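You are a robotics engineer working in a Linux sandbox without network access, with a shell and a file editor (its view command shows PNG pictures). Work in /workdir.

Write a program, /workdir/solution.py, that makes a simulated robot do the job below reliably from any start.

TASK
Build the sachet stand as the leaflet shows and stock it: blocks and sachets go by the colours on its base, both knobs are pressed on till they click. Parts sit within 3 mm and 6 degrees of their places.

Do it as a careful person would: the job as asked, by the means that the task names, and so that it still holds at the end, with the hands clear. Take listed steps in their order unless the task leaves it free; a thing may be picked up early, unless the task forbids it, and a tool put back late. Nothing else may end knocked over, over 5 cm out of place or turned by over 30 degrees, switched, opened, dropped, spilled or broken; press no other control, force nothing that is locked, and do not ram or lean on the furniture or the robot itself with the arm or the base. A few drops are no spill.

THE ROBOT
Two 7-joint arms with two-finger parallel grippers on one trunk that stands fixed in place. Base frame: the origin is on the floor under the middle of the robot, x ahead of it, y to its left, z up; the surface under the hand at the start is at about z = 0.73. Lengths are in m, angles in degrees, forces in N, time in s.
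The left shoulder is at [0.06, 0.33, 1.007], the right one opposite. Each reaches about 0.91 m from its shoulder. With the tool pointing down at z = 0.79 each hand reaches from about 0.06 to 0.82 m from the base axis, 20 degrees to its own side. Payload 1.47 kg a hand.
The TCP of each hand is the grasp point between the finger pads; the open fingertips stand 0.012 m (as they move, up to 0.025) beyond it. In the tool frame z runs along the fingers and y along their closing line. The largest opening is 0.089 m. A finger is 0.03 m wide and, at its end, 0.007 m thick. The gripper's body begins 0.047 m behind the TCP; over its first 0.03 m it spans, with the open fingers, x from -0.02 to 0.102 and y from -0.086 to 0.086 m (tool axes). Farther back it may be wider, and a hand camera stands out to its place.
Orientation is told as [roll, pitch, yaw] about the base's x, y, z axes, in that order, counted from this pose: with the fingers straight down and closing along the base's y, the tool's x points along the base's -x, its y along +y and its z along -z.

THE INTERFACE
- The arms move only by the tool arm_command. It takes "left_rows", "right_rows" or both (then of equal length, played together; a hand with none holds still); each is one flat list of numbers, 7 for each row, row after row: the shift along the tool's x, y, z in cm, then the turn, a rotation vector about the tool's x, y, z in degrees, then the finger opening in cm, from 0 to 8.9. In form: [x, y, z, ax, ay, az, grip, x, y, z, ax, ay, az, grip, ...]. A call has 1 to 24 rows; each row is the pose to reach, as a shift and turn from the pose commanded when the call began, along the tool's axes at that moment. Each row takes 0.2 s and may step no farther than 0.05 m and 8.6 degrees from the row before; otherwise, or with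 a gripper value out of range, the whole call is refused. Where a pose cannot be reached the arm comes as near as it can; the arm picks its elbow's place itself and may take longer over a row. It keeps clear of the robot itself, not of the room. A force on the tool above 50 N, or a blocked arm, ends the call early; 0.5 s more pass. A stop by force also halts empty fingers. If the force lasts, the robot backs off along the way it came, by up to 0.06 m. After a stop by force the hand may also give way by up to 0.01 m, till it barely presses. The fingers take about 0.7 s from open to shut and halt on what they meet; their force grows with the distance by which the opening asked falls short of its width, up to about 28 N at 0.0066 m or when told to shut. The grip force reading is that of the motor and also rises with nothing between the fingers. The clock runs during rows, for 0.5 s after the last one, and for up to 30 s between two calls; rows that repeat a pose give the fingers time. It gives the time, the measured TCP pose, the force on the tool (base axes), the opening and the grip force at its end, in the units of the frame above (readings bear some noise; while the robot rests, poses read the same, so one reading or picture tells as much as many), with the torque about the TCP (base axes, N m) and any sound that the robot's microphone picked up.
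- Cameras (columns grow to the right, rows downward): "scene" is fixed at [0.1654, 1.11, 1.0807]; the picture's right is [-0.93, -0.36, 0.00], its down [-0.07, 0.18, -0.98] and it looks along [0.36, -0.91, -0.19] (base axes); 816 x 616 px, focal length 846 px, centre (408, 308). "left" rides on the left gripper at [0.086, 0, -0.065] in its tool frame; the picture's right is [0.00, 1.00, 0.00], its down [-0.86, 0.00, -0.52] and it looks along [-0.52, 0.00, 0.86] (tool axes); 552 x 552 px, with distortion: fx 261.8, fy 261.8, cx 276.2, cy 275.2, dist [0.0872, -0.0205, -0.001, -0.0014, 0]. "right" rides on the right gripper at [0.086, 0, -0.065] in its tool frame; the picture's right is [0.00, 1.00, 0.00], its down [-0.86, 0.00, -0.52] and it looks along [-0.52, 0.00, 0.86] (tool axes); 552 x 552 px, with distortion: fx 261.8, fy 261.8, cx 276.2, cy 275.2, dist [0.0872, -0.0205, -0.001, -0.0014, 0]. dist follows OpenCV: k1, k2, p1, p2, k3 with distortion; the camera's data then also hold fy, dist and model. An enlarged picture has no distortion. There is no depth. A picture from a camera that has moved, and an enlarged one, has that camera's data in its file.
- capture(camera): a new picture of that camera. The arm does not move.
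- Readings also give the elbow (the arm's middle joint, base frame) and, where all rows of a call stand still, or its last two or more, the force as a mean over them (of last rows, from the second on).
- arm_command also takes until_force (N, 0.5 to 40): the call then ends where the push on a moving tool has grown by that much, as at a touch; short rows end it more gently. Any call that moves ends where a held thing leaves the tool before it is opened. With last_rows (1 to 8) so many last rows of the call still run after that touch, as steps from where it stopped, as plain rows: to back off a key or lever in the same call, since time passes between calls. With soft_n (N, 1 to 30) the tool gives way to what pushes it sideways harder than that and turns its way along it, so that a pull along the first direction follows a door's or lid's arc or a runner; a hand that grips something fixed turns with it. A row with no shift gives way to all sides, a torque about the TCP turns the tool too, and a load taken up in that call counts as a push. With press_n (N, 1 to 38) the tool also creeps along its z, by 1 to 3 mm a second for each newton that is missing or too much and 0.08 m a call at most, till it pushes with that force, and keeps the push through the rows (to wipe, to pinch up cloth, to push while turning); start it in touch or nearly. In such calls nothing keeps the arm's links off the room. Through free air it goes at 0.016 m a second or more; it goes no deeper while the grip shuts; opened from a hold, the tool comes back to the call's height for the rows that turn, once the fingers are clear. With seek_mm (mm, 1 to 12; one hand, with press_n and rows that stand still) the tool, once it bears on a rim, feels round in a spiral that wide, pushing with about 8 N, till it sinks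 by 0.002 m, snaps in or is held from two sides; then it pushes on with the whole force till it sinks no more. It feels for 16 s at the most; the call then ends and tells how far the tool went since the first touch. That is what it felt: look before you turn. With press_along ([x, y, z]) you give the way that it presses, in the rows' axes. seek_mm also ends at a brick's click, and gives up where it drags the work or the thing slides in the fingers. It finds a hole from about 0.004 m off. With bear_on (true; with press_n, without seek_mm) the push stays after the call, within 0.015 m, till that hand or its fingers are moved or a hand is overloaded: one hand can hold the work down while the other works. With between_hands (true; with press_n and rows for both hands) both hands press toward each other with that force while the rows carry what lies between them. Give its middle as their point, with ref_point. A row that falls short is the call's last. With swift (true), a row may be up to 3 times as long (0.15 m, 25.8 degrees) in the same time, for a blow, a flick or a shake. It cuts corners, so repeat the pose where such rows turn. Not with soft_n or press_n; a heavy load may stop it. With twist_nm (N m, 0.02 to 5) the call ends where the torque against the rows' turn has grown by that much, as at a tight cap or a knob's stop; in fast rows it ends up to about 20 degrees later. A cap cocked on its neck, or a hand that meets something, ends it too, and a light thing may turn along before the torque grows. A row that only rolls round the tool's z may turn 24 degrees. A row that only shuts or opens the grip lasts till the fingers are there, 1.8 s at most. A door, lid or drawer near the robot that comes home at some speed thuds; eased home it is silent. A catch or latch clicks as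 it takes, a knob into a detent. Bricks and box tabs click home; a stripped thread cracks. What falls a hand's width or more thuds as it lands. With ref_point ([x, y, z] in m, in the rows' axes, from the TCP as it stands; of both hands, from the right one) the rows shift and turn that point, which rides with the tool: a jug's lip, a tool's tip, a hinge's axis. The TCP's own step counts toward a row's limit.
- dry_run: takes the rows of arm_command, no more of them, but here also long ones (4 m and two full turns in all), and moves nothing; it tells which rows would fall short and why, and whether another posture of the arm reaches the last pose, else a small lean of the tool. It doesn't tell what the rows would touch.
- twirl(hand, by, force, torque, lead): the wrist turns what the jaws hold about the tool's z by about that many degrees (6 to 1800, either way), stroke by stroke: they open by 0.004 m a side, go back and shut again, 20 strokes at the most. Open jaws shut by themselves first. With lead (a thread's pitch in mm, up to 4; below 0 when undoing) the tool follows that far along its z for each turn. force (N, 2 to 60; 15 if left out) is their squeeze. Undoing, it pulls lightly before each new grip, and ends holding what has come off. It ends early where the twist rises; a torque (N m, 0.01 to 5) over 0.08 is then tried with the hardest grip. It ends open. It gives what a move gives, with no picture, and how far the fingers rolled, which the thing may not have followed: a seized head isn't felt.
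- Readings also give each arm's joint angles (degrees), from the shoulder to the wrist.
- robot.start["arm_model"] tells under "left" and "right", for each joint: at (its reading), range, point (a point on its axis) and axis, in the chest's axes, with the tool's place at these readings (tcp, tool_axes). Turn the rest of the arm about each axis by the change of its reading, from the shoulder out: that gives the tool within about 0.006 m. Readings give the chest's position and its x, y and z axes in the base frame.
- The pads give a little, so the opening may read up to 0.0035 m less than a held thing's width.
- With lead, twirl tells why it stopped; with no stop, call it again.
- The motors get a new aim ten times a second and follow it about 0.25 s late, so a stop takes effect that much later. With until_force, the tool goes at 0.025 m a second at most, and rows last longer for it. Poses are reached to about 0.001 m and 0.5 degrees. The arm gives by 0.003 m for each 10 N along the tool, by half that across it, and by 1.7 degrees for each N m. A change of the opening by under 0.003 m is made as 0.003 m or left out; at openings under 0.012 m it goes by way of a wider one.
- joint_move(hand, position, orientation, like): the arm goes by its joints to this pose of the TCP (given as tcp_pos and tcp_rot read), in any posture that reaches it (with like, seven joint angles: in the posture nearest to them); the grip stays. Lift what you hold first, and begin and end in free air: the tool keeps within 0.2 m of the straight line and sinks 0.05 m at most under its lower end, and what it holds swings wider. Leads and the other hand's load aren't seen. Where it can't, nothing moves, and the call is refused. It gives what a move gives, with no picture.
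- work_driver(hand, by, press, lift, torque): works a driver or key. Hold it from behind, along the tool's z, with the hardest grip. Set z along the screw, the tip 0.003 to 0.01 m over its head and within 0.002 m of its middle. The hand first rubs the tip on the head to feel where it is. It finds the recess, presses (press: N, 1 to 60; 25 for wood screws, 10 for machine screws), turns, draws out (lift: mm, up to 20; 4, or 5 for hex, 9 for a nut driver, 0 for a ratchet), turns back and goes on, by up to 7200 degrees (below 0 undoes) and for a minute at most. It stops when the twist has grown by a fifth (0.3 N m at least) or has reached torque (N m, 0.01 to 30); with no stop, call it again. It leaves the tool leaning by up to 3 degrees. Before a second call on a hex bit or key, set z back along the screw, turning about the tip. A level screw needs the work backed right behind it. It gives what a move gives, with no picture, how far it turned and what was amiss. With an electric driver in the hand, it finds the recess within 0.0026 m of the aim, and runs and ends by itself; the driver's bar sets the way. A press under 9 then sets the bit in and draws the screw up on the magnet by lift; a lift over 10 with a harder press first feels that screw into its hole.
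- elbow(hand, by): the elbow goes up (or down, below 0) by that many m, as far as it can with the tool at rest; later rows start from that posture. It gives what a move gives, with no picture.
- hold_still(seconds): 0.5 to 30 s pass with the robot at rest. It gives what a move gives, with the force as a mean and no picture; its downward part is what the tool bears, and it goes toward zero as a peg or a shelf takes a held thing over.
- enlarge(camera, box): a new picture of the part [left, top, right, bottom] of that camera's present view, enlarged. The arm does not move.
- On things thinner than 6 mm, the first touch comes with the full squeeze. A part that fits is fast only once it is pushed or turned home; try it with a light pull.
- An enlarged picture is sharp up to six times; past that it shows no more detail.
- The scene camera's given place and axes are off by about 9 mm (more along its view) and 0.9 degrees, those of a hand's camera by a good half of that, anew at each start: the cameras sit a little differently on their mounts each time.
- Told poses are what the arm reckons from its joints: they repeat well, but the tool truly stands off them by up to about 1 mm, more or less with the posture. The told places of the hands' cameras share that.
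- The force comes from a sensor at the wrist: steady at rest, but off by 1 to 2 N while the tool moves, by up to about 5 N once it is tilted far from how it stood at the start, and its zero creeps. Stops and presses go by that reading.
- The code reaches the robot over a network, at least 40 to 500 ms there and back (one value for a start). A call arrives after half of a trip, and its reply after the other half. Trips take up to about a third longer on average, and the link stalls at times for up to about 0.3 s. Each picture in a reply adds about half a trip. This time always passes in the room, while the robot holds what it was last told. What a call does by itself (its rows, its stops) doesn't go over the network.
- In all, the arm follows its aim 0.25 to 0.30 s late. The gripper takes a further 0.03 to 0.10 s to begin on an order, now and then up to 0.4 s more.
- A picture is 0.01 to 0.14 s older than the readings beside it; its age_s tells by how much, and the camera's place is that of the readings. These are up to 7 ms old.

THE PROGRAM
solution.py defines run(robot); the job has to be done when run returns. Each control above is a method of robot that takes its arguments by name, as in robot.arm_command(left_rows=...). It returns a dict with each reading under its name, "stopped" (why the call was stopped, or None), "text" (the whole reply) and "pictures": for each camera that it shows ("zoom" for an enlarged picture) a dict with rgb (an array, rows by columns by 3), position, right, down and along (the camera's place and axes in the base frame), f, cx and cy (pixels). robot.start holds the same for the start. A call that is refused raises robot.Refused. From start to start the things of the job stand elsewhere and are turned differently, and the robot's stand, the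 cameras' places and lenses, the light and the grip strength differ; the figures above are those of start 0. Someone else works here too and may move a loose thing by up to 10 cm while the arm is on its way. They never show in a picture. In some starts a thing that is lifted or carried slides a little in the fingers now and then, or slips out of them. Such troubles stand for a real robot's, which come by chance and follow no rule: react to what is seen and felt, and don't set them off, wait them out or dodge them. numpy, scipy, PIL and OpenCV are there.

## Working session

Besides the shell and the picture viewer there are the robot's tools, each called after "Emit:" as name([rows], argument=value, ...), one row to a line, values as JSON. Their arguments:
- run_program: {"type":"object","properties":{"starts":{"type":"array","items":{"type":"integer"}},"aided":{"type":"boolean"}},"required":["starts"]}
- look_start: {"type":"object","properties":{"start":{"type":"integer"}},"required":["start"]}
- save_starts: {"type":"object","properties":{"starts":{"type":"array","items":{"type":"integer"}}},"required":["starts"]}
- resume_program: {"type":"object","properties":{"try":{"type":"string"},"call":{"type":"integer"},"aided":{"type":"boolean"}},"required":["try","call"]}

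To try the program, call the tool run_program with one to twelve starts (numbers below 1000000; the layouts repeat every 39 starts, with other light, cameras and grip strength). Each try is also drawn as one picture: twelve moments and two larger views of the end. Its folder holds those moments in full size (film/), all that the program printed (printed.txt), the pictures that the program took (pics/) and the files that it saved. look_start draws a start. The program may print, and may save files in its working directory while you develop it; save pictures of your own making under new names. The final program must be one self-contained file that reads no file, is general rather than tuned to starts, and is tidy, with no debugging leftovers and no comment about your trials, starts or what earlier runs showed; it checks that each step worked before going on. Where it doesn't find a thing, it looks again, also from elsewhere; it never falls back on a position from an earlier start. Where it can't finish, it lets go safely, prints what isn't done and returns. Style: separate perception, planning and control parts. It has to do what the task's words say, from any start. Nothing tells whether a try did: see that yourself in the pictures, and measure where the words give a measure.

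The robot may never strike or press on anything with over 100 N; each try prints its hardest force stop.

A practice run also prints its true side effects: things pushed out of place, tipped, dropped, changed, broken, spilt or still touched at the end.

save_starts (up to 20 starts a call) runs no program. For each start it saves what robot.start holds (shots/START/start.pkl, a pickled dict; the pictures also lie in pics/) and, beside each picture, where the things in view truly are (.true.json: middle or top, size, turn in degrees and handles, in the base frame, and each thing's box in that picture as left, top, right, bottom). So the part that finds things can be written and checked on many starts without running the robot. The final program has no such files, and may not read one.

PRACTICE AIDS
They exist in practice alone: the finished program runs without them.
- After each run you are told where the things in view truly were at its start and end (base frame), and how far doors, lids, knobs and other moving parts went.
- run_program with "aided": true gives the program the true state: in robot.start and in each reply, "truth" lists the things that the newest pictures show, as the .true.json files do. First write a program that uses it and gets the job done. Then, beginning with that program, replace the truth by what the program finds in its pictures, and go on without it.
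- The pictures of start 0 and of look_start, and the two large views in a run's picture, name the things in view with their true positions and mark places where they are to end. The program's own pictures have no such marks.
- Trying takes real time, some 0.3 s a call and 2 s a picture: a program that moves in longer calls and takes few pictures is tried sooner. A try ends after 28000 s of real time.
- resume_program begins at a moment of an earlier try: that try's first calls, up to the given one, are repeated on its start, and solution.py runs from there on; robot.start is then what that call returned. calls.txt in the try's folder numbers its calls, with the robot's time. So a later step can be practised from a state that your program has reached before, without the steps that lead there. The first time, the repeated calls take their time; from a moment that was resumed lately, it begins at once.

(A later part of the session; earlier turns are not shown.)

View /workdir/runs/031_start36/film.png

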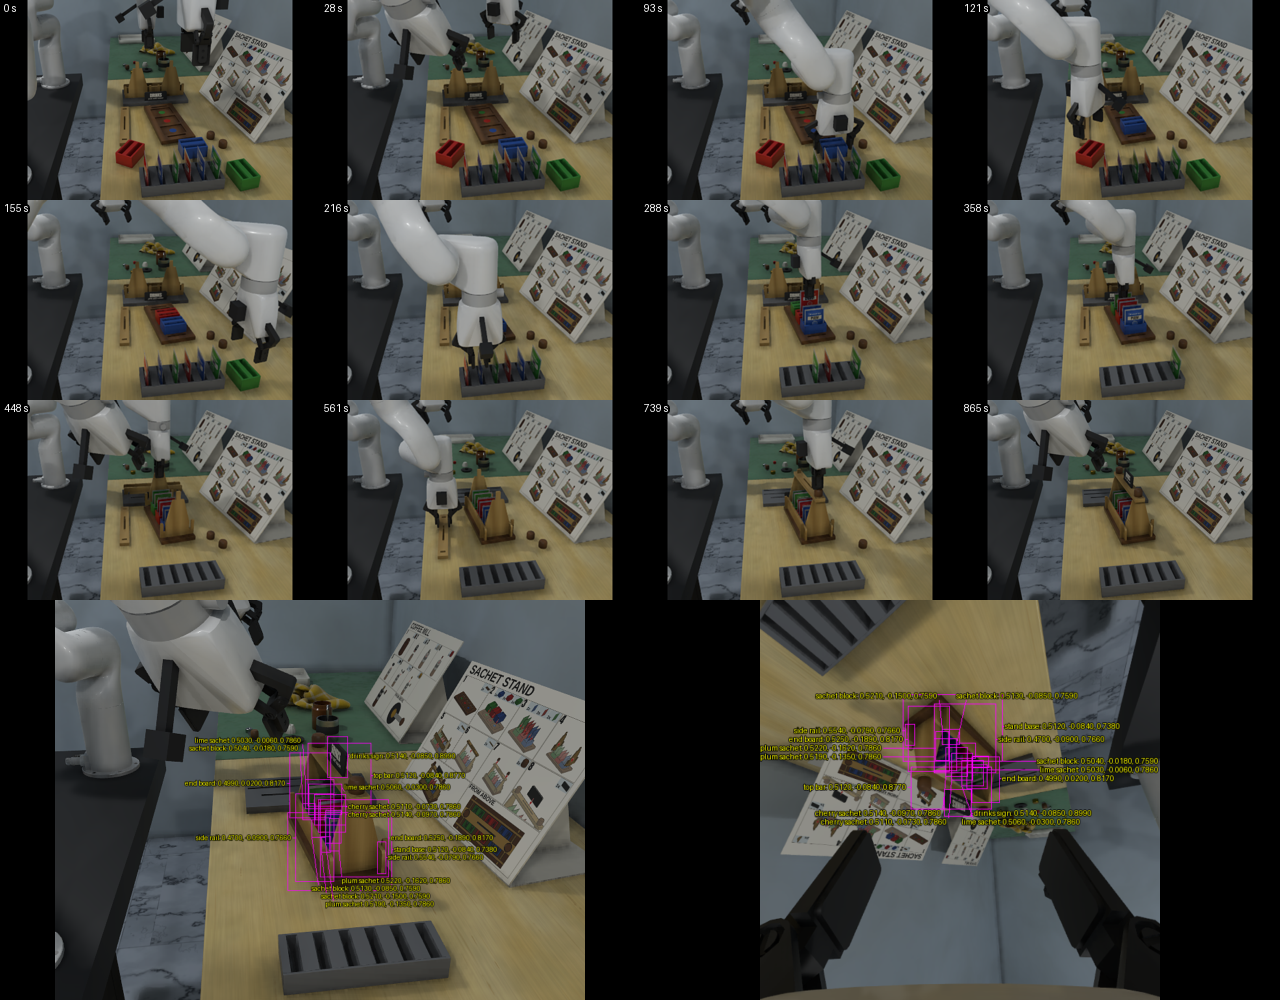

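```bash
cd /workdir; ls; wc -l src/*; cat dev/mk.sh; cat tmp/opt.py; ls runs 2>/dev/null | tail -5
```

```text
dev
pics
py
runs
shots
show.py
show2.py
solution.py
src
start0
tmp
    12 src/00_head.py
   185 src/10_geometry.py
   147 src/20_kit.py
   273 src/30_edges.py
   148 src/40_finding.py
   175 src/42_search.py
   250 src/45_scene.py
   114 src/50_kinematics.py
   116 src/55_planning.py
   280 src/56_grasps.py
   109 src/58_leaflet.py
   189 src/70_control.py
   142 src/80_crew.py
   168 src/85_handling.py
   164 src/90_task.py
  2472 total
#!/bin/bash
# mk.sh [extra files]: assemble solution.py
cd /workdir
python3 - "$@" <<'P'
import glob,sys
fs=sorted(glob.glob('src/*.py'))+sys.argv[1:]
open('solution.py','w').write('\n\n\n'.join(open(f).read().strip('\n') for f in fs)+'\n')
P
DROPS = ()
031_start33
031_start34
031_start35
031_start36
031_start37
```

```bash
cd /workdir; cat src/00_head* src/10_geometry* src/20_kit*
```

```text
"""Build the sachet stand as its leaflet shows, and stock it."""

import contextlib
import functools
import heapq
import itertools

import cv2
import numpy as np
from scipy import fft, ndimage
from scipy.spatial import ConvexHull
from scipy.spatial.transform import Rotation
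# ----------------------------------------------------------------------------
# Geometry.  Lengths are in millimetres, angles in degrees, poses are 4x4.
# ----------------------------------------------------------------------------

UP = np.array([0.0, 0.0, 1.0])


def pose(xyz=(0, 0, 0), yaw=0.0, pitch=0.0, roll=0.0):
    T = np.eye(4)
    T[:3, :3] = Rotation.from_euler("xyz", [roll, pitch, yaw], degrees=True).as_matrix()
    T[:3, 3] = xyz
    return T


def shift(x=0.0, y=0.0, z=0.0):
    T = np.eye(4)
    T[:3, 3] = x, y, z
    return T


def twist(v):
    """The pose made of a shift v[:3] and a rotation vector v[3:]."""
    T = shift(*v[:3])
    T[:3, :3] = cv2.Rodrigues(np.radians(np.asarray(v[3:], float)))[0]
    return T


def untwist(T):
    return np.r_[T[:3, 3], Rotation.from_matrix(T[:3, :3]).as_rotvec(degrees=True)]


def inv(T):
    out = np.eye(4)
    out[:3, :3] = T[:3, :3].T
    out[:3, 3] = -T[:3, :3].T @ T[:3, 3]
    return out


def apply(T, points):
    return np.asarray(points, float) @ T[:3, :3].T + T[:3, 3]


def gap(A, B):
    """Distance and angle between two poses."""
    v = untwist(inv(A) @ B)
    return np.linalg.norm(v[:3]), np.linalg.norm(v[3:])


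def blend(A, B, s):
    return A @ twist(s * untwist(inv(A) @ B))


def raised(T, height):
    return shift(z=height) @ T


def heading(T):
    return np.degrees(np.arctan2(T[1, 0], T[0, 0]))


def lean(T):
    return np.degrees(np.arccos(np.clip(T[2, 2], -1, 1)))


def upright(T, pivot):
    """The pose without its lean, turned about the point that high on the part."""
    return pose(apply(T, pivot * UP), heading(T)) @ shift(z=-pivot)


def wrap(angle, period=360.0):
    return (angle + period / 2) % period - period / 2


def unit(v):
    v = np.asarray(v, float)
    return v / np.maximum(np.linalg.norm(v, axis=-1, keepdims=True), 1e-12)


def box(x0, x1, y0, y1, z0, z1):
    return np.array(list(itertools.product((x0, x1), (y0, y1), (z0, z1))), float)


def loop(corners):
    corners = np.asarray(corners, float)
    return list(zip(corners, np.roll(corners, -1, axis=0)))


def rectangle(x, y, half_x, half_y, z):
    return np.array([(x + a * half_x, y + b * half_y, z) for a, b in ((1, 1), (-1, 1), (-1, -1), (1, -1))])


def circle(x, y, radius, z, n=20):
    a = np.arange(n) * 2 * np.pi / n
    return np.c_[x + radius * np.cos(a), y + radius * np.sin(a), np.full(n, z)]


def frustum_edges(top, bottom):
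    return loop(top) + loop(bottom) + list(zip(top, bottom))


def sample(edges, step):
    """Evenly spaced points on the edges, and the edges' directions there."""
    points, tangents = [np.zeros((0, 3))], [np.zeros((0, 3))]
    for a, b in edges:
        n = max(1, int(round(np.linalg.norm(b - a) / step)))
        points.append(a + (np.arange(n)[:, None] + 0.5) / n * (b - a))
        tangents.append(np.tile(unit(b - a), (n, 1)))
    return np.vstack(points), np.vstack(tangents)


def creases(hull):
    for k, (corners, beside) in enumerate(zip(hull.simplices, hull.neighbors)):
        for j in range(3):
            if beside[j] > k and hull.equations[k, :3] @ hull.equations[beside[j], :3] < 0.9999:
                yield hull.points[corners[j - 1]], hull.points[corners[j - 2]]


class Shape:
    """A rigid part: convex solids, which hide and collide; edges, which show in pictures; strokes of print, which may."""

    def __init__(self, solids, edges=(), step=3.0, strokes=()):
        hulls = [ConvexHull(np.asarray(s, float)) for s in solids]
        faces = [np.unique(h.equations.round(6), axis=0) for h in hulls]
        most = max(len(f) for f in faces)
        self.planes = np.array([f[np.arange(most) % len(f)] for f in faces])
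        self.corners = np.vstack([h.points[h.vertices] for h in hulls])
        self.low, self.high = self.corners.min(0), self.corners.max(0)
        self.middle, self.radius = (self.low + self.high) / 2, np.linalg.norm(self.high - self.low) / 2
        self.wire = np.vstack([self.corners, sample([e for h in hulls for e in creases(h)], 5.0)[0]])
        self.points, self.tangents = sample(edges, step)
        self.drawn = sample([*edges, *strokes], step)

    def outline(self, eye):
        """Edge points and their directions as seen from eye (all in the part's frame)."""
        return self.points, self.tangents

    def heights(self, points):
        return (points @ self.planes[..., :3].reshape(-1, 3).T).reshape(-1, *self.planes.shape[:2]) + self.planes[..., 3]

    def distance(self, points):
        """How far points lie outside the part (at least); negative inside."""
        return self.heights(points).max(2).min(1)

    def near(self, points, limit):
        return ((points > self.low - limit) & (points < self.high + limit)).all(1)

    def distances(self, points, limit):
        """These distances, up to limit."""
        out, near = np.full(len(points), limit), self.near(points, limit)
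        out[near] = np.minimum(self.distance(points[near]), limit)
        return out

    def nearest(self, points, limit):
        """The least of these distances, or limit if that is less."""
        near = self.near(points, limit)
        return min(limit, self.distance(points[near]).min()) if near.any() else limit

    def hides(self, points, eye, margin):
        """Which points the part, grown by margin, hides from eye."""
        off_line = np.linalg.norm(np.cross(unit(points - eye), self.middle - eye), axis=1)
        hidden = off_line < self.radius + 2 * abs(margin)
        a = self.heights(points[hidden]) - margin
        slope = self.heights(eye[None]) - margin - a
        t = -a / np.where(np.abs(slope) < 1e-9, 1e-9, slope)
        enter = np.where(slope <= -1e-9, t, 0.0).max(2).clip(0, None)
        leave = np.where(slope > -1e-9, t, 1.0).min(2).clip(None, 1)
        hidden[hidden] = (leave > enter).any(1)
        return hidden


class Turned(Shape):
    """A cylinder with a bevelled top; where its sides show depends on the eye."""

    def __init__(self, radius, shoulder, crown, height):
        rings = [(radius, 0), (radius, shoulder), (crown, height)]
        super().__init__([np.vstack([circle(0, 0, r, z, 24) for r, z in rings])],
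                         loop(circle(0, 0, radius, 0, 48)) + loop(circle(0, 0, crown, height, 48)))
        self.girth, self.levels = radius, np.linspace(1, shoulder - 1, 12)

    def outline(self, eye):
        towards = np.arctan2(eye[1], eye[0])
        aside = np.arccos(self.girth / max(np.hypot(*eye[:2]), self.girth))
        sides = [(self.girth * np.cos(a), self.girth * np.sin(a), z)
                 for a in (towards - aside, towards + aside) for z in self.levels]
        return np.vstack([self.points, sides]), np.vstack([self.tangents, np.tile(UP, (len(sides), 1))])
# ----------------------------------------------------------------------------
# The kit and the gripper.  Each part's frame lies in the middle of its foot, x along it, z up.
# ----------------------------------------------------------------------------

TABLE = 730.0
FULLY_OPEN = 88.8
BEVEL = 0.13
CAMERA = pose((86, 0, -65), yaw=90, roll=-31.13)

# Logarithms of red and of blue against green, and of the brightness against the table's.
TINTS = {"red": (0.95, -0.03, -0.5), "green": (-0.62, -0.57, -0.3), "blue": (-0.35, 0.53, -0.4),
         "walnut": (0.22, -0.18, -0.75), "oak": (0.13, -0.28, -0.1), "grey": (-0.04, 0.05, -0.7),
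         "black": (-0.02, 0.04, -1.2), "paper": (-0.02, 0.0, 0.0)}
COLOURS = ("red", "green", "blue")


def slab(half_x, half_y, height, openings=(), step=3.0):
    """A cuboid with rectangular openings (x, y, half_x, half_y) in its top."""
    x, y = half_x - BEVEL, half_y - BEVEL
    edges = frustum_edges(rectangle(0, 0, x, y, height), rectangle(0, 0, x, y, 3 * BEVEL))
    edges += [edge for opening in openings for edge in loop(rectangle(*opening, height))]
    return Shape([box(-half_x, half_x, -half_y, half_y, 0, height)], edges, step)


def plate(thickness, half_outline, pieces, step=2.5, strokes=()):
    """A symmetric upright plate, from the right half of its outline and convex pieces that fill it."""
    def face(corners, side):
        return np.array([(x, side * thickness / 2, z) for x, z in corners], float)

    outline = mirrored(half_outline)
    return Shape([np.vstack([face(p, 1), face(p, -1)]) for p in pieces],
                 frustum_edges(face(outline, 1), face(outline, -1)), step, strokes)


def mirrored(half):
    return [*half, *((-x, z) for x, z in half[::-1])]


def both_sides(piece):
    return [piece, [(-x, z) for x, z in piece]]


def sachet_shape():
    def sheet(half_x, y, z0, z1):
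        return np.array([(half_x, y, z0), (half_x, y, z1), (-half_x, y, z1), (-half_x, y, z0)])

    rim = sheet(32.5, 0, 0, 82)
    seals = [edge for y in (-0.6, 0.6) for edge in loop(sheet(29.7, y, 3.7, 77.1))]
    return Shape([np.vstack([rim, box(-16, 16, -3.2, 3.2, 20, 58), box(-5, 5, -4.4, 4.4, 35, 45)])], loop(rim) + seals, 2.0)


def board_shape():
    half = [(28.4, 0), (30, 2.5), (30, 10), (55, 10), (55, 58.5), (53.5, 60), (47, 60), (45.5, 57),
            (45.5, 30), (38.5, 30), (38.5, 57), (18, 135), (7, 135), (7, 159.5), (5.3, 162)]
    return plate(6, half, [mirrored([*half[:2], (30, 20)]), mirrored([(55, 10), (55, 30)]),
                           mirrored([(38.5, 10), *half[10:12]]), mirrored([(7, 100), *half[13:]]),
                           *both_sides([*half[3:8], (45.5, 10)])])


def rail_shape():
    half = [(99.8, 0), (101.5, 2.5), (101.5, 20), (108.5, 20), (108.5, 2.5), (110.2, 0), (125, 0), (125, 36), (121, 40)]
    return plate(6, half, [mirrored([*half[:2], (101.5, 40)]), mirrored([(125, 20), *half[7:]]),
                           *both_sides([*half[4:8], (108.5, 36)])])


def sign_shape():
    half = [(43.5, 0), (45, 3), (45, 43), (41, 47)]
    lettering = [np.array([(x, y, foot), (x, y, head)]) for reach, foot, head in ((24, 24.6, 40.8), (30, 15.6, 21.2))
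                 for x in range(-reach, reach + 1, 3) for y in (-2, 2)]
    return plate(4, half, [mirrored(half)], 2.0, lettering)


class Kind:
    """A sort of part.

    grips:  for each line that the fingers may close along: its direction, the part's width on it,
            how far aside and how deep they may bite, and where it is centred if not in the part's middle
    entry:  how far above its seat the part first meets the stand
    feel:   how widely to feel for the opening there, along and across, if the part bears on the rim
    slack:  how far it can shift and turn once it is seated
    marks:  points of its surface that are lighter than their images in the part turned upside down
    """

    def __init__(self, name, shape, tint=None, grips=(), entry=0.0, feel=(1, 1), turns=(0, 180),
                 slack=(0.5, 0.5, 0.1, 0.1, 0.1, 0.6), marks=()):
        self.name, self.shape, self.tint, self.grips = name, shape, tint, grips
        self.entry, self.feel, self.turns, self.slack = entry, np.array(feel), turns, slack
        self.marks, self.stands = np.array(marks, float).reshape(-1, 3), shape.high[1] > 10


POCKETS = (-66, 0, 66)
POCKET_FLOOR = 11.0
ALONG, ACROSS = (1.0, 0.0, 0.0), (0.0, 1.0, 0.0)

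BASE = Kind("base", slab(125, 56, 16, [(x, 0, 26.75, 37.75) for x in POCKETS]
                         + [(x, 0, 3.4, 30.4) for x in (-105, 105)]), "walnut")
PLATE_RACK = Kind("rack of boards", slab(132.3, 72, 15, [(0, 57, 126.3, 3.6), (0, 19, 126.3, 3.6), (-68.2, -19, 31, 3.6),
                                                          (68.2, -19, 31, 3.6), (0, -57, 46.1, 2.6)], 4), "grey")
SACHET_RACK = Kind("rack of sachets", slab(102.2, 37, 30, [(34 * (k - 2.5), 0, 7.4, 34) for k in range(6)]), "grey")
BLOCK = Kind("block", slab(37, 26, 36, [(0, y, 34, 7.4) for y in (-13.5, 13.5)], 2.0), None,
             [(ACROSS, 52, (0, 10, 20, 34), (14, 20, 26)), (ALONG, 74, (0, 10, 22), (14, 20, 26)),
              (UP, 36, (0, 20, 34), (14, 26))], 5)
SACHET = Kind("sachet", sachet_shape(), None,
              [(ACROSS, 6.4, (0, 12, 24), (23, 28)), (ALONG, 65, (0, 12, 24), (3.5, 7, 12)),
               (UP, 82, (0, 16), (3.5, 7, 12))], 32, (1.5, 0),
              marks=list(itertools.product((-21, -18, 18, 21), (-4.5, 4.5), (47, 50, 53))))
BOARD = Kind("end board", board_shape(), "oak",
             [(ACROSS, 6, (0, 12, 24, 36), (30, 40, 52)), (ALONG, 14, (0, 5, 10), (3.5, 5, 9, 14)),
              (ALONG, 60, (15,), (3.5, 5, 9)), (UP, 50, (51, 58), (3.5, 5, 9), 35)], 10, (0.3, 1),
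             slack=(0.3, 0.3, 0.1, 0.6, 0.1, 0.4))
RAIL = Kind("side rail", rail_shape(), "oak",
            [(ACROSS, 6, (0, 33), (9, 14)), (ACROSS, 6, range(72, 128, 4), (16, 24, 32)),
             (UP, 40, (0, 25, 50, 80), (3.5, 5, 9, 14))], 50)
BAR = Kind("top bar", slab(125, 15, 12, [(0, 0, 45.5, 2.45), (-105, 0, 3.55, 7.7), (105, 0, 3.55, 7.7)], 2.0), "oak",
           [(ACROSS, 30, (0, 16, 32, 64), (10.5, 8.5)), (UP, 12, (0, 32, 64), (14, 22))], 27, (1, 0.5),
           slack=(0.7, 0.6, 0.3, 0.5, 0.1, 0.3))
KNOB = Kind("knob", Turned(13, 17, 11, 21), "walnut",
            [((np.cos(a), np.sin(a), 0.0), 26, (0, 4, 8, 11, 16), (8, 11, 14, 17)) for a in np.radians(range(0, 180, 30))],
            15, (1.5, 1.5), range(0, 360, 30))
SIGN = Kind("sign", sign_shape(), "black",
            [(ACROSS, 4, (0, 12, 24, 36), (18, 26)), (UP, 47, (0, 14, 28), (3, 7, 12))], 8, (0.3, 1),
            marks=list(itertools.product(range(-22, 23, 2), (-2.5, 2.5), (35, 38))))

PLATE_SLOTS = [(SIGN, shift(0, -57, 5)), (BOARD, shift(-68, -19, 5)), (BOARD, shift(68, -19, 5)),
               (RAIL, shift(0, 19, 5)), (RAIL, shift(0, 57, 5))]
SACHET_SLOTS = [pose((34 * (k - 2.5), 0, 4), 90) for k in range(6)]


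def fingertip(opening):
    """How far the fingertips stand beyond the TCP."""
    return np.sqrt(55 ** 2 - (opening / 2 - 8) ** 2) - 30


@functools.lru_cache(maxsize=None)
def gripper_shape(opening, pads=True, camera=True):
    h, t = opening / 2, fingertip(opening)
    elbow_y, elbow_z = np.interp(opening, (0, 50, 89), (53, 72, 86)), np.interp(opening, (0, 50, 89), (-42, -54, -70))
    link = [(h + 3, t - 46), (h + 14, t - 37), (h + 18, t - 43), (elbow_y, elbow_z + 4), (50, -85), (30, -50)]
    solids = [box(-32, 32, -52, 52, -130, -44), box(-48, 48, -50, 50, -290, -130), box(-62, -30, -20, 20, -122, -78)]
    for side in (1, -1):
        solids.append(np.array([(x, side * y, z) for y, z in link for x in (-13, 13)]))
        solids.append(box(-8.5, 8.5, side * (h + 7), side * (h + 13), t - 40, t - 10))
        if pads:
            solids.append(box(-15.3, 15.3, side * h, side * (h + 7), t - 45, t))
    if camera:
        solids.append(np.vstack([box(68, 106, -17, 17, -92, -47), box(30, 35, -8, 8, -130, -115)]))
    return Shape(solids)
```

```bash
cd /workdir; cat src/55_planning* src/56_grasps*
```

```text
# ----------------------------------------------------------------------------
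# Planning, part 2: free room and routes.
# ----------------------------------------------------------------------------

ARM_RADIUS = 60.0
HOVER = 25.0
CEILING = 1130.0
SIDESTEPS = [shift()] + [pose(yaw=a) @ shift(6) @ pose(yaw=-a) for a in range(0, 360, 45)]


class Room:
    """The table and the bodies on it as they stand now, for measuring clearances."""

    def __init__(self, bodies):
        self.bodies = list(bodies)
        self.backs = [inv(b.world) for b in self.bodies]
        self.bounds = np.array([(b.corners.min(0), b.corners.max(0)) for b in self.bodies]).reshape(-1, 2, 3)

    def clearance(self, shape, T, limit):
        """How far the shape at T keeps from the bodies, up to limit."""
        corners = apply(T, shape.corners)
        near = ((self.bounds[:, 0] < corners.max(0) + limit) & (self.bounds[:, 1] > corners.min(0) - limit)).all(1)
        for k in np.flatnonzero(near):
            other, relative = self.bodies[k].shape, self.backs[k] @ T
            limit = other.nearest(apply(relative, shape.wire), limit)
            limit = shape.nearest(apply(inv(relative), other.wire), limit) if limit > 0 else limit
            if limit <= 0:
                break
        return limit

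    def buries(self, point):
        """Whether the point lies within one of the bodies."""
        return any(b.shape.distance(apply(back, [point]))[0] < 0 for b, back in zip(self.bodies, self.backs))

    def spares(self, arm, T):
        """Whether the wrist and the forearm keep off everything with the tool at T."""
        points = arm.forearm(T)
        return points[:, 2].min() > TABLE + ARM_RADIUS and all(
            body.shape.nearest(apply(back, points), ARM_RADIUS) >= ARM_RADIUS
            for body, back, (_, high) in zip(self.bodies, self.backs, self.bounds)
            if high[2] + ARM_RADIUS > points[:, 2].min())

    def leeway(self, pieces, T, limit, floor=1.0):
        """How far the pieces (shape, pose in the tool) keep from the bodies with the tool at T, up to limit."""
        for shape, offset in pieces:
            if apply(T @ offset, shape.corners)[:, 2].min() < TABLE + floor:
                return -np.inf
            limit = self.clearance(shape, T @ offset, limit)
        return limit

    def free(self, pieces, poses, margin, floor=1.0):
        return all(self.leeway(pieces, T, margin, floor) >= margin for T in poses)


def line(A, B, step=12.0):
    length, angle = gap(A, B)
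    count = int(max(length / step, angle / 8)) + 1
    return [blend(A, B, k / count) for k in range(1, count + 1)]


def sweep(A, B, turn):
    """Poses from A to B that turn about the vertical by turn, so that an upright load stays upright."""
    unturned = pose(yaw=-turn) @ B
    count = int(max(np.linalg.norm(B[:3, 3] - A[:3, 3]) / 30, (abs(turn) + gap(A, unturned)[1]) / 8)) + 1
    poses = []
    for s in np.arange(1, count + 1) / count:
        T = pose(yaw=s * turn) @ blend(A, unturned, s)
        T[:3, 3] = (1 - s) * A[:3, 3] + s * B[:3, 3]
        poses.append(T)
    return poses


def climb(arm, room, pieces, T):
    """Poses that rise from T as far as they can, and shy away from what they pass."""
    poses, least = [T], room.leeway(pieces, T, 3.0, -3.0) - 0.5
    while T[2, 3] < CEILING:
        above, best = arm.pulled_in(raised(T, 12), min(25.0, arm.spare_reach(T) + 4)), -np.inf
        for aside in SIDESTEPS:
            leeway = room.leeway(pieces, aside @ above, 8.0, -3.0)
            if leeway > best + 0.5:
                T, best = aside @ above, leeway
            if best > 7.5:
                break
        if best < least:
            break
        poses.append(T)
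    return poses


def thinned(poses):
    """The path without the poses that lie straight between their neighbours."""
    kept = [poses[0]]
    for T, after in zip(poses[1:], poses[2:]):
        if unit(T[:3, 3] - kept[-1][:3, 3]) @ unit(after[:3, 3] - T[:3, 3]) < 0.995:
            kept.append(T)
    return kept + poses[1:][-1:]


def route(arm, room, pieces, start, joints, goal):
    """A path of tool poses that rises, crosses over everything and comes down to goal; or None."""
    R = goal[:3, :3] @ start[:3, :3].T
    turn = np.degrees(np.arctan2(R[1, 0] - R[0, 1], R[0, 0] + R[1, 1]))
    climbs = [climb(arm, room, pieces, T) for T in (start, goal)]
    for margin, way in itertools.product((22, 10), (turn, turn - np.copysign(360, turn))):
        for level in np.arange(min(start[2, 3], goal[2, 3]), CEILING + 20, 24.0):
            up, down = (poses[:1 + sum(T[2, 3] < level for T in poses[1:])] for poses in climbs)
            across = [arm.pulled_in(T, 25) for T in sweep(up[-1], down[-1], way)[:-1]]
            probes = across[len(across) // 2:] + across[:len(across) // 2] + [up[-1], down[-1]]
            if room.free(pieces, probes, margin, 2 * margin) and all(room.spares(arm, T) for T in across):
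                path = thinned(up)[1:] + across + thinned(down[::-1])
                if arm.follow(joints, path)[1] > 4:
                    return path
                break
    return None


# ----------------------------------------------------------------------------
# Planning, part 3: how to hold a part, and how to pass it from hand to hand.
# ----------------------------------------------------------------------------

FAIR, LAST_RESORT = 14.0, 40.0
MEETING_PLACES = ((430, 0, 1030), (480, 0, 1100))


class Grasp:
    """A way to hold a part: the tool's pose in the part's frame, and what speaks against it."""

    def __init__(self, kind, T, width, bite, cost=0.0, style=None):
        self.kind, self.T, self.width, self.bite, self.cost, self.style = kind, T, width, bite, cost, style

    def possible(self):
        """Whether the part fits under the gripper's body, between its links and between its open pads."""
        part = Room([Body(self.kind.shape, np.eye(4))])
        return all(part.clearance(gripper_shape(self.width + 8, pads), self.T, least) >= least
                   for pads, least in ((False, 5.9), (True, 1.5)))

    @property
    def pinch(self):
        """The frame, in the tool's, about which the part turns if it slips."""
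        return shift(z=fingertip(self.width) - min(self.bite, 16) / 2)

    @property
    def shut(self):
        """The opening to ask for: a sachet's edges bear only a light squeeze."""
        return self.width - 4 if self.kind is SACHET and self.width > 10 else 0

    def backed_off(self, by):
        return self.T @ shift(z=-by)

    def opened(self, by):
        return min(self.width + by, FULLY_OPEN)


def pinched_section(shape, middle, axis, width, plane):
    """The points, in the plane midway between the pads, at which the pads would both bear."""
    reach = np.ceil(shape.radius) + 30
    cells = middle + np.mgrid[-reach:reach, -reach:reach].reshape(2, -1).T @ plane
    cells = cells[((cells > shape.low - 0.1) & (cells < shape.high + 0.1)).all(1)]
    inner = width / 2 - 1 if width > 10 else 0
    return cells[np.all([(shape.distance(cells + side * inner * axis) < 0.05)
                         & (shape.distance(cells + side * (width / 2 + 1.5) * axis) > 0) for side in (1, -1)], axis=0)]


@functools.lru_cache(maxsize=None)
def grasps(kind):
    shape, found = kind.shape, []
    for axis, width, asides, bites, *height in kind.grips:
        axis = np.array(axis)
        top = np.array(ACROSS) if axis[2] else UP
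        side = np.cross(top, axis)
        section = pinched_section(shape, np.array([0, 0, *(height or shape.middle[2:])]), axis, width, [side, top])
        centre = section.mean(0)
        angles = range(0, 360, 15) if axis[2] else [*range(-60, 65, 5), *range(75, 300, 15)]
        for angle, aside in itertools.product(np.radians(angles), {sign * a for a in asides for sign in (1, -1)}):
            z = np.sin(angle) * side - np.cos(angle) * top
            x = np.cross(axis, z)
            strip = section[np.abs((section - centre) @ x - aside) < 15] - centre
            for bite in bites if len(strip) else ():
                tip = (strip @ z).min() + bite
                held = strip[(strip @ z < tip) & (strip @ z > tip - 40)]
                cost = 250 / len(held) + abs(held.mean(0) @ side) / 25 + 3 / bite
                for sign in (1, -1) if abs(held.mean(0) @ x - aside) < 11.5 else ():
                    T = shift(*(centre + aside * x + (tip - fingertip(width)) * z))
                    T[:3, :3] = np.c_[sign * x, sign * axis, z]
                    found.append(Grasp(kind, T, width, bite, cost, (width, bite, aside, round(angle / 0.5))))
    return found


def skewed(grasp, angle):
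    """The grasp tipped about one fingertip, so that the other reaches deeper."""
    tip = shift(0, -np.copysign(grasp.width / 2, angle), fingertip(grasp.width))
    return Grasp(grasp.kind, grasp.T @ tip @ pose(roll=angle) @ inv(tip), grasp.width, grasp.bite, grasp.cost + abs(angle) / 10)


def makeshift_grasps(kind):
    """All grasps, and some that take a leaning part askew or barely reach it."""
    edgewise = [g for g in grasps(kind) if g.width > 10 and g.bite < 10]
    return (grasps(kind) + [skewed(g, angle) for g in edgewise for angle in (-20, -10, 10, 20)]
            + [Grasp(kind, g.backed_off(2), g.width, g.bite - 2, g.cost + 3) for g in edgewise if g.bite < 4])


def strain(spare):
    """The cost of working with so little reach to spare."""
    return np.where(spare < 5, np.inf, (np.clip(70 - spare, 0, None) / 30) ** 2 + 25 / np.maximum(spare, 5))


class Site:
    """A pose at which a part is to be taken or let go, and which it leaves or reaches by rise, straight up or down."""

    TAKING = ((18, 0.0), (11, 0.4), (7, 1.5))
    LEAVING = ((12, 0.0), (7, 0.2))

    def __init__(self, room, T, rise, openings, cost=0.0, drops=(0,)):
        self.room, self.T, self.rise, self.openings, self.cost, self.drops = room, T, rise, openings, cost, drops
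        self.fingers, self.arms = functools.cache(self.fingers), functools.cache(self.arms)

    def estimate(self, hand, tools):
        """The cost of the tilt and of the stretch, for each of the tool's poses in the part's frame."""
        spare = np.minimum(*(hand.arm.spare_reach(raised(self.T, up) @ tools) for up in (0, self.rise)))
        tilt = np.degrees(np.arccos(np.clip(-(self.T @ tools)[..., 2, 2], -1, 1)))
        return np.where(tilt < 63, self.cost + (tilt / 31) ** 2 + strain(spare), np.inf)

    def squeeze(self, opening, poses):
        """The cost of passing close by the things around."""
        least = 6.0
        for T in poses:
            least = self.room.leeway([(gripper_shape(opening), np.eye(4))], T, least, 0.7)
            if least < 0.4:
                return np.inf
        return ((6 - least) / 4) ** 2

    def fingers(self, grasp):
        """The cost of finding room for the fingers, their best opening, and how far above the site they let go."""
        for drop in self.drops if grasp.possible else ():
            T = raised(self.T, drop)
            shut = self.squeeze(grasp.width, [raised(T, up) @ grasp.T for up in np.linspace(0, self.rise, 4)])
            way = [T @ grasp.backed_off(by) for by in np.linspace(0, grasp.bite + 12, 4)]
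            best = (np.inf, 0)
            for extra, cost in self.openings if np.isfinite(shut) else ():
                if best[0] > max(cost, shut):
                    best = min(best, (cost + max(shut, self.squeeze(grasp.opened(extra), way)), grasp.opened(extra)))
            if np.isfinite(best[0]):
                return best[0] + drop / 8, best[1], drop
        return np.inf, None, 0

    def arms(self, hand, grasp):
        """The cost of coming near the joints' ends; infinite where the arm cannot do it."""
        arm, T = hand.arm, self.T @ grasp.T
        partner = Room([Body(gripper_shape(FULLY_OPEN), hand.partner.berth)])
        if partner.clearance(gripper_shape(FULLY_OPEN), raised(T, 80), 40) < 40 or not self.room.spares(arm, T):
            return np.inf
        joints = arm.easy_posture(T)
        if joints is None or arm.follow(joints, [raised(T, self.rise)])[1] < 6:
            return np.inf
        return max(0.0, abs(joints[6]) - 110) / 40


def taken_at(thing):
    """The pose in which the closing fingers leave a part: one that leans in its rack is set upright."""
    return thing.world if thing.parent is None else upright(thing.world, thing.shape.high[2] - 15)


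def lift_for(kind):
    return max(20.0, kind.entry + 4)


def sources(room, thing):
    """The sites at which the thing may be taken; a sachet may be tipped a little in its slot."""
    tips = (0, -3, 3) if thing.kind is SACHET and thing.parent else (0,)
    return [Site(room, taken_at(thing) @ shift(z=26) @ pose(roll=tip) @ shift(z=-26), lift_for(thing.kind), Site.TAKING,
                 2.0 * bool(tip)) for tip in tips]


def seats(room, kind, T):
    """The sites at which a part may be let go on the stand; a rail slides the last bit by itself."""
    return [Site(room, T @ pose(yaw=turn), kind.entry + 8, Site.LEAVING, drops=(0, 3, 7) if kind is RAIL else (0,))
            for turn in kind.turns]


class Plan:
    """How one hand holds a part, and the sites at which it takes it or lets it go."""

    def __init__(self, hand, grasp, sites, cost):
        self.hand, self.grasp, self.sites, self.cost = hand, grasp, sites, cost


def plans(hands, options, *choices, shunned=(), limit=FAIR, varied=False):
    """Yield the Plans that hold a part in one of these ways at one site out of each choice, the cheapest first.

    The hands and orientations in shunned cost more; with varied, each hand comes with each style of grasp only once.
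    """
    tools, queue, styles = np.array([g.T for g in options]), [], set()
    for hand in hands:
        own = np.array([g.cost for g in options])
        for T in (T for other, T in shunned if other is hand):
            own += 1.5 * (np.einsum("nij,ij->n", tools[:, :3, :3], T[:3, :3]) > 2.9)
        estimates = {site: site.estimate(hand, tools) for choice in choices for site in choice}
        for sites in itertools.product(*choices):
            total = own + sum(estimates[site] for site in sites)
            queue += [(total[k], hand, options[k], sites) for k in np.flatnonzero(total < limit)]
    queue = [(cost, 0, k, *rest) for k, (cost, *rest) in enumerate(queue)]
    heapq.heapify(queue)
    while queue:
        cost, stage, k, hand, grasp, sites = heapq.heappop(queue)
        if varied and (hand, grasp.style) in styles:
            continue
        if stage == 2 * len(sites):
            styles.add((hand, grasp.style))
            yield Plan(hand, grasp, sites, cost)
            continue
        site = sites[stage % len(sites)]
        cost += site.fingers(grasp)[0] if stage < len(sites) else site.arms(hand, grasp)
        if cost < limit:
            heapq.heappush(queue, (cost, stage + 1, k, hand, grasp, sites))


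def elbow_room(given, taken):
    """How far the grippers keep apart, up to 8, while one hand comes and takes a part and the other goes."""
    least = 8.0
    for still, moving in ((given, taken), (taken, given)):
        other = Room([Body(gripper_shape(still.width), still.T)])
        for opening, by in [(moving.width, 0), *((moving.opened(14), by) for by in (0, 15, 40))]:
            least = other.clearance(gripper_shape(opening), moving.backed_off(by), least) if least > 0 else least
    return least


def takers(given, options):
    """Yield the options that leave the two grippers room, each with the cost of their closeness."""
    other, back = gripper_shape(given.width), inv(given.T)
    for start in range(0, len(options), 200):
        batch = options[start:start + 200]
        corners = np.array([apply(back @ g.T, np.resize(gripper_shape(g.width).corners, (96, 3))) for g in batch])
        apart = other.distances(corners.reshape(-1, 3), 2.0).reshape(len(batch), -1).min(1) >= 1.9
        for taken in itertools.compress(batch, apart):
            if taken.possible and (room := elbow_room(given, taken)) >= 1.9:
                yield taken, (8 - room) ** 2 / 12


def meetings(room, giver, given, taken):
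    """Yield poses of the part in mid-air at which both hands can hold it, each from its own side."""
    holds = {giver: given, giver.partner: taken}
    left, right = (holds[hand].T for hand in sorted(holds, key=lambda hand: -hand.arm.shoulder[1]))
    y = unit(apply(left, -200 * UP) - apply(right, -200 * UP))
    ahead = left[:3, 2] + right[:3, 2] + 0.01 * left[:3, 0] + 0.003 * left[:3, 1]
    x = unit(ahead - (ahead @ y) * y)
    between = shift(*(left[:3, 3] + right[:3, 3]) / 2)
    between[:3, :3] = np.c_[x, y, np.cross(x, y)]
    pitches = (60, 30, 90, 0) + ((120, -30, 150, -60, 180, -90, 210, -120) if np.linalg.norm(ahead) < 0.7 else ())
    for place, pitch in itertools.product(MEETING_PLACES, pitches):
        T = pose(place, pitch=pitch) @ inv(between)
        pieces = [(given.kind.shape, np.eye(4)), *((gripper_shape(g.width), g.T) for g in holds.values())]
        if room.free(pieces, [T], 40) and all(
                room.spares(hand.arm, T @ g.T) and hand.arm.easy_posture(T @ g.backed_off(by), 15) is not None
                for hand, g in holds.items() for by in (0, g.bite + 50)):
            yield T


class Passing:
    """Plans how a part gets to one of the goals by way of the other hand."""

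    def __init__(self, room, hands, kind, goals):
        self.room, self.goals = room, goals
        self.any = sorted(grasps(kind), key=lambda g: g.cost)
        own, tools = np.array([g.cost for g in self.any]), np.array([g.T for g in self.any])
        costs = {hand: own + np.min([site.estimate(hand, tools) for site in goals], axis=0) for hand in hands}
        self.final = {hand: [self.any[k] for k in np.argsort(cost) if cost[k] < FAIR] for hand, cost in costs.items()}

    def offers(self, giver, given, twice):
        """Yield (cost, the other hand's grasp, the meeting place); with twice that hand has to give the part back."""
        taker = giver.partner
        for taken, cost in itertools.islice(takers(given, self.any if twice else self.final[taker]), 8 if twice else 150):
            if twice:
                onward = next((taken.cost + back[0] for back in self.offers(taker, taken, False)), None)
            else:
                onward = next((plan.cost for plan in plans([taker], [taken], self.goals)), None)
            for T in itertools.islice(meetings(self.room, giver, given, taken), onward is not None):
                yield cost + onward, taken, T

    def best(self, holds):
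        """The best of the Plans to begin with, the other hand's grasp and the meeting place; or None."""
        holds = list(itertools.islice(holds, 150))
        for twice, count in ((False, 150), (True, 20)):
            least, best = np.inf, None
            for hold in holds[:count]:
                for cost, taken, T in itertools.islice(self.offers(hold.hand, hold.grasp, twice), 5 * (hold.cost + 1 < least)):
                    if hold.cost + cost < least:
                        least, best = hold.cost + cost, (hold, taken, T)
            if best:
                return best
        return None


def hover(hand, site):
    """The tool's pose with its load well above a seat."""
    return hand.arm.pulled_in(hand.pose_for(raised(site.T, hand.load.kind.entry + HOVER)), 8)
```

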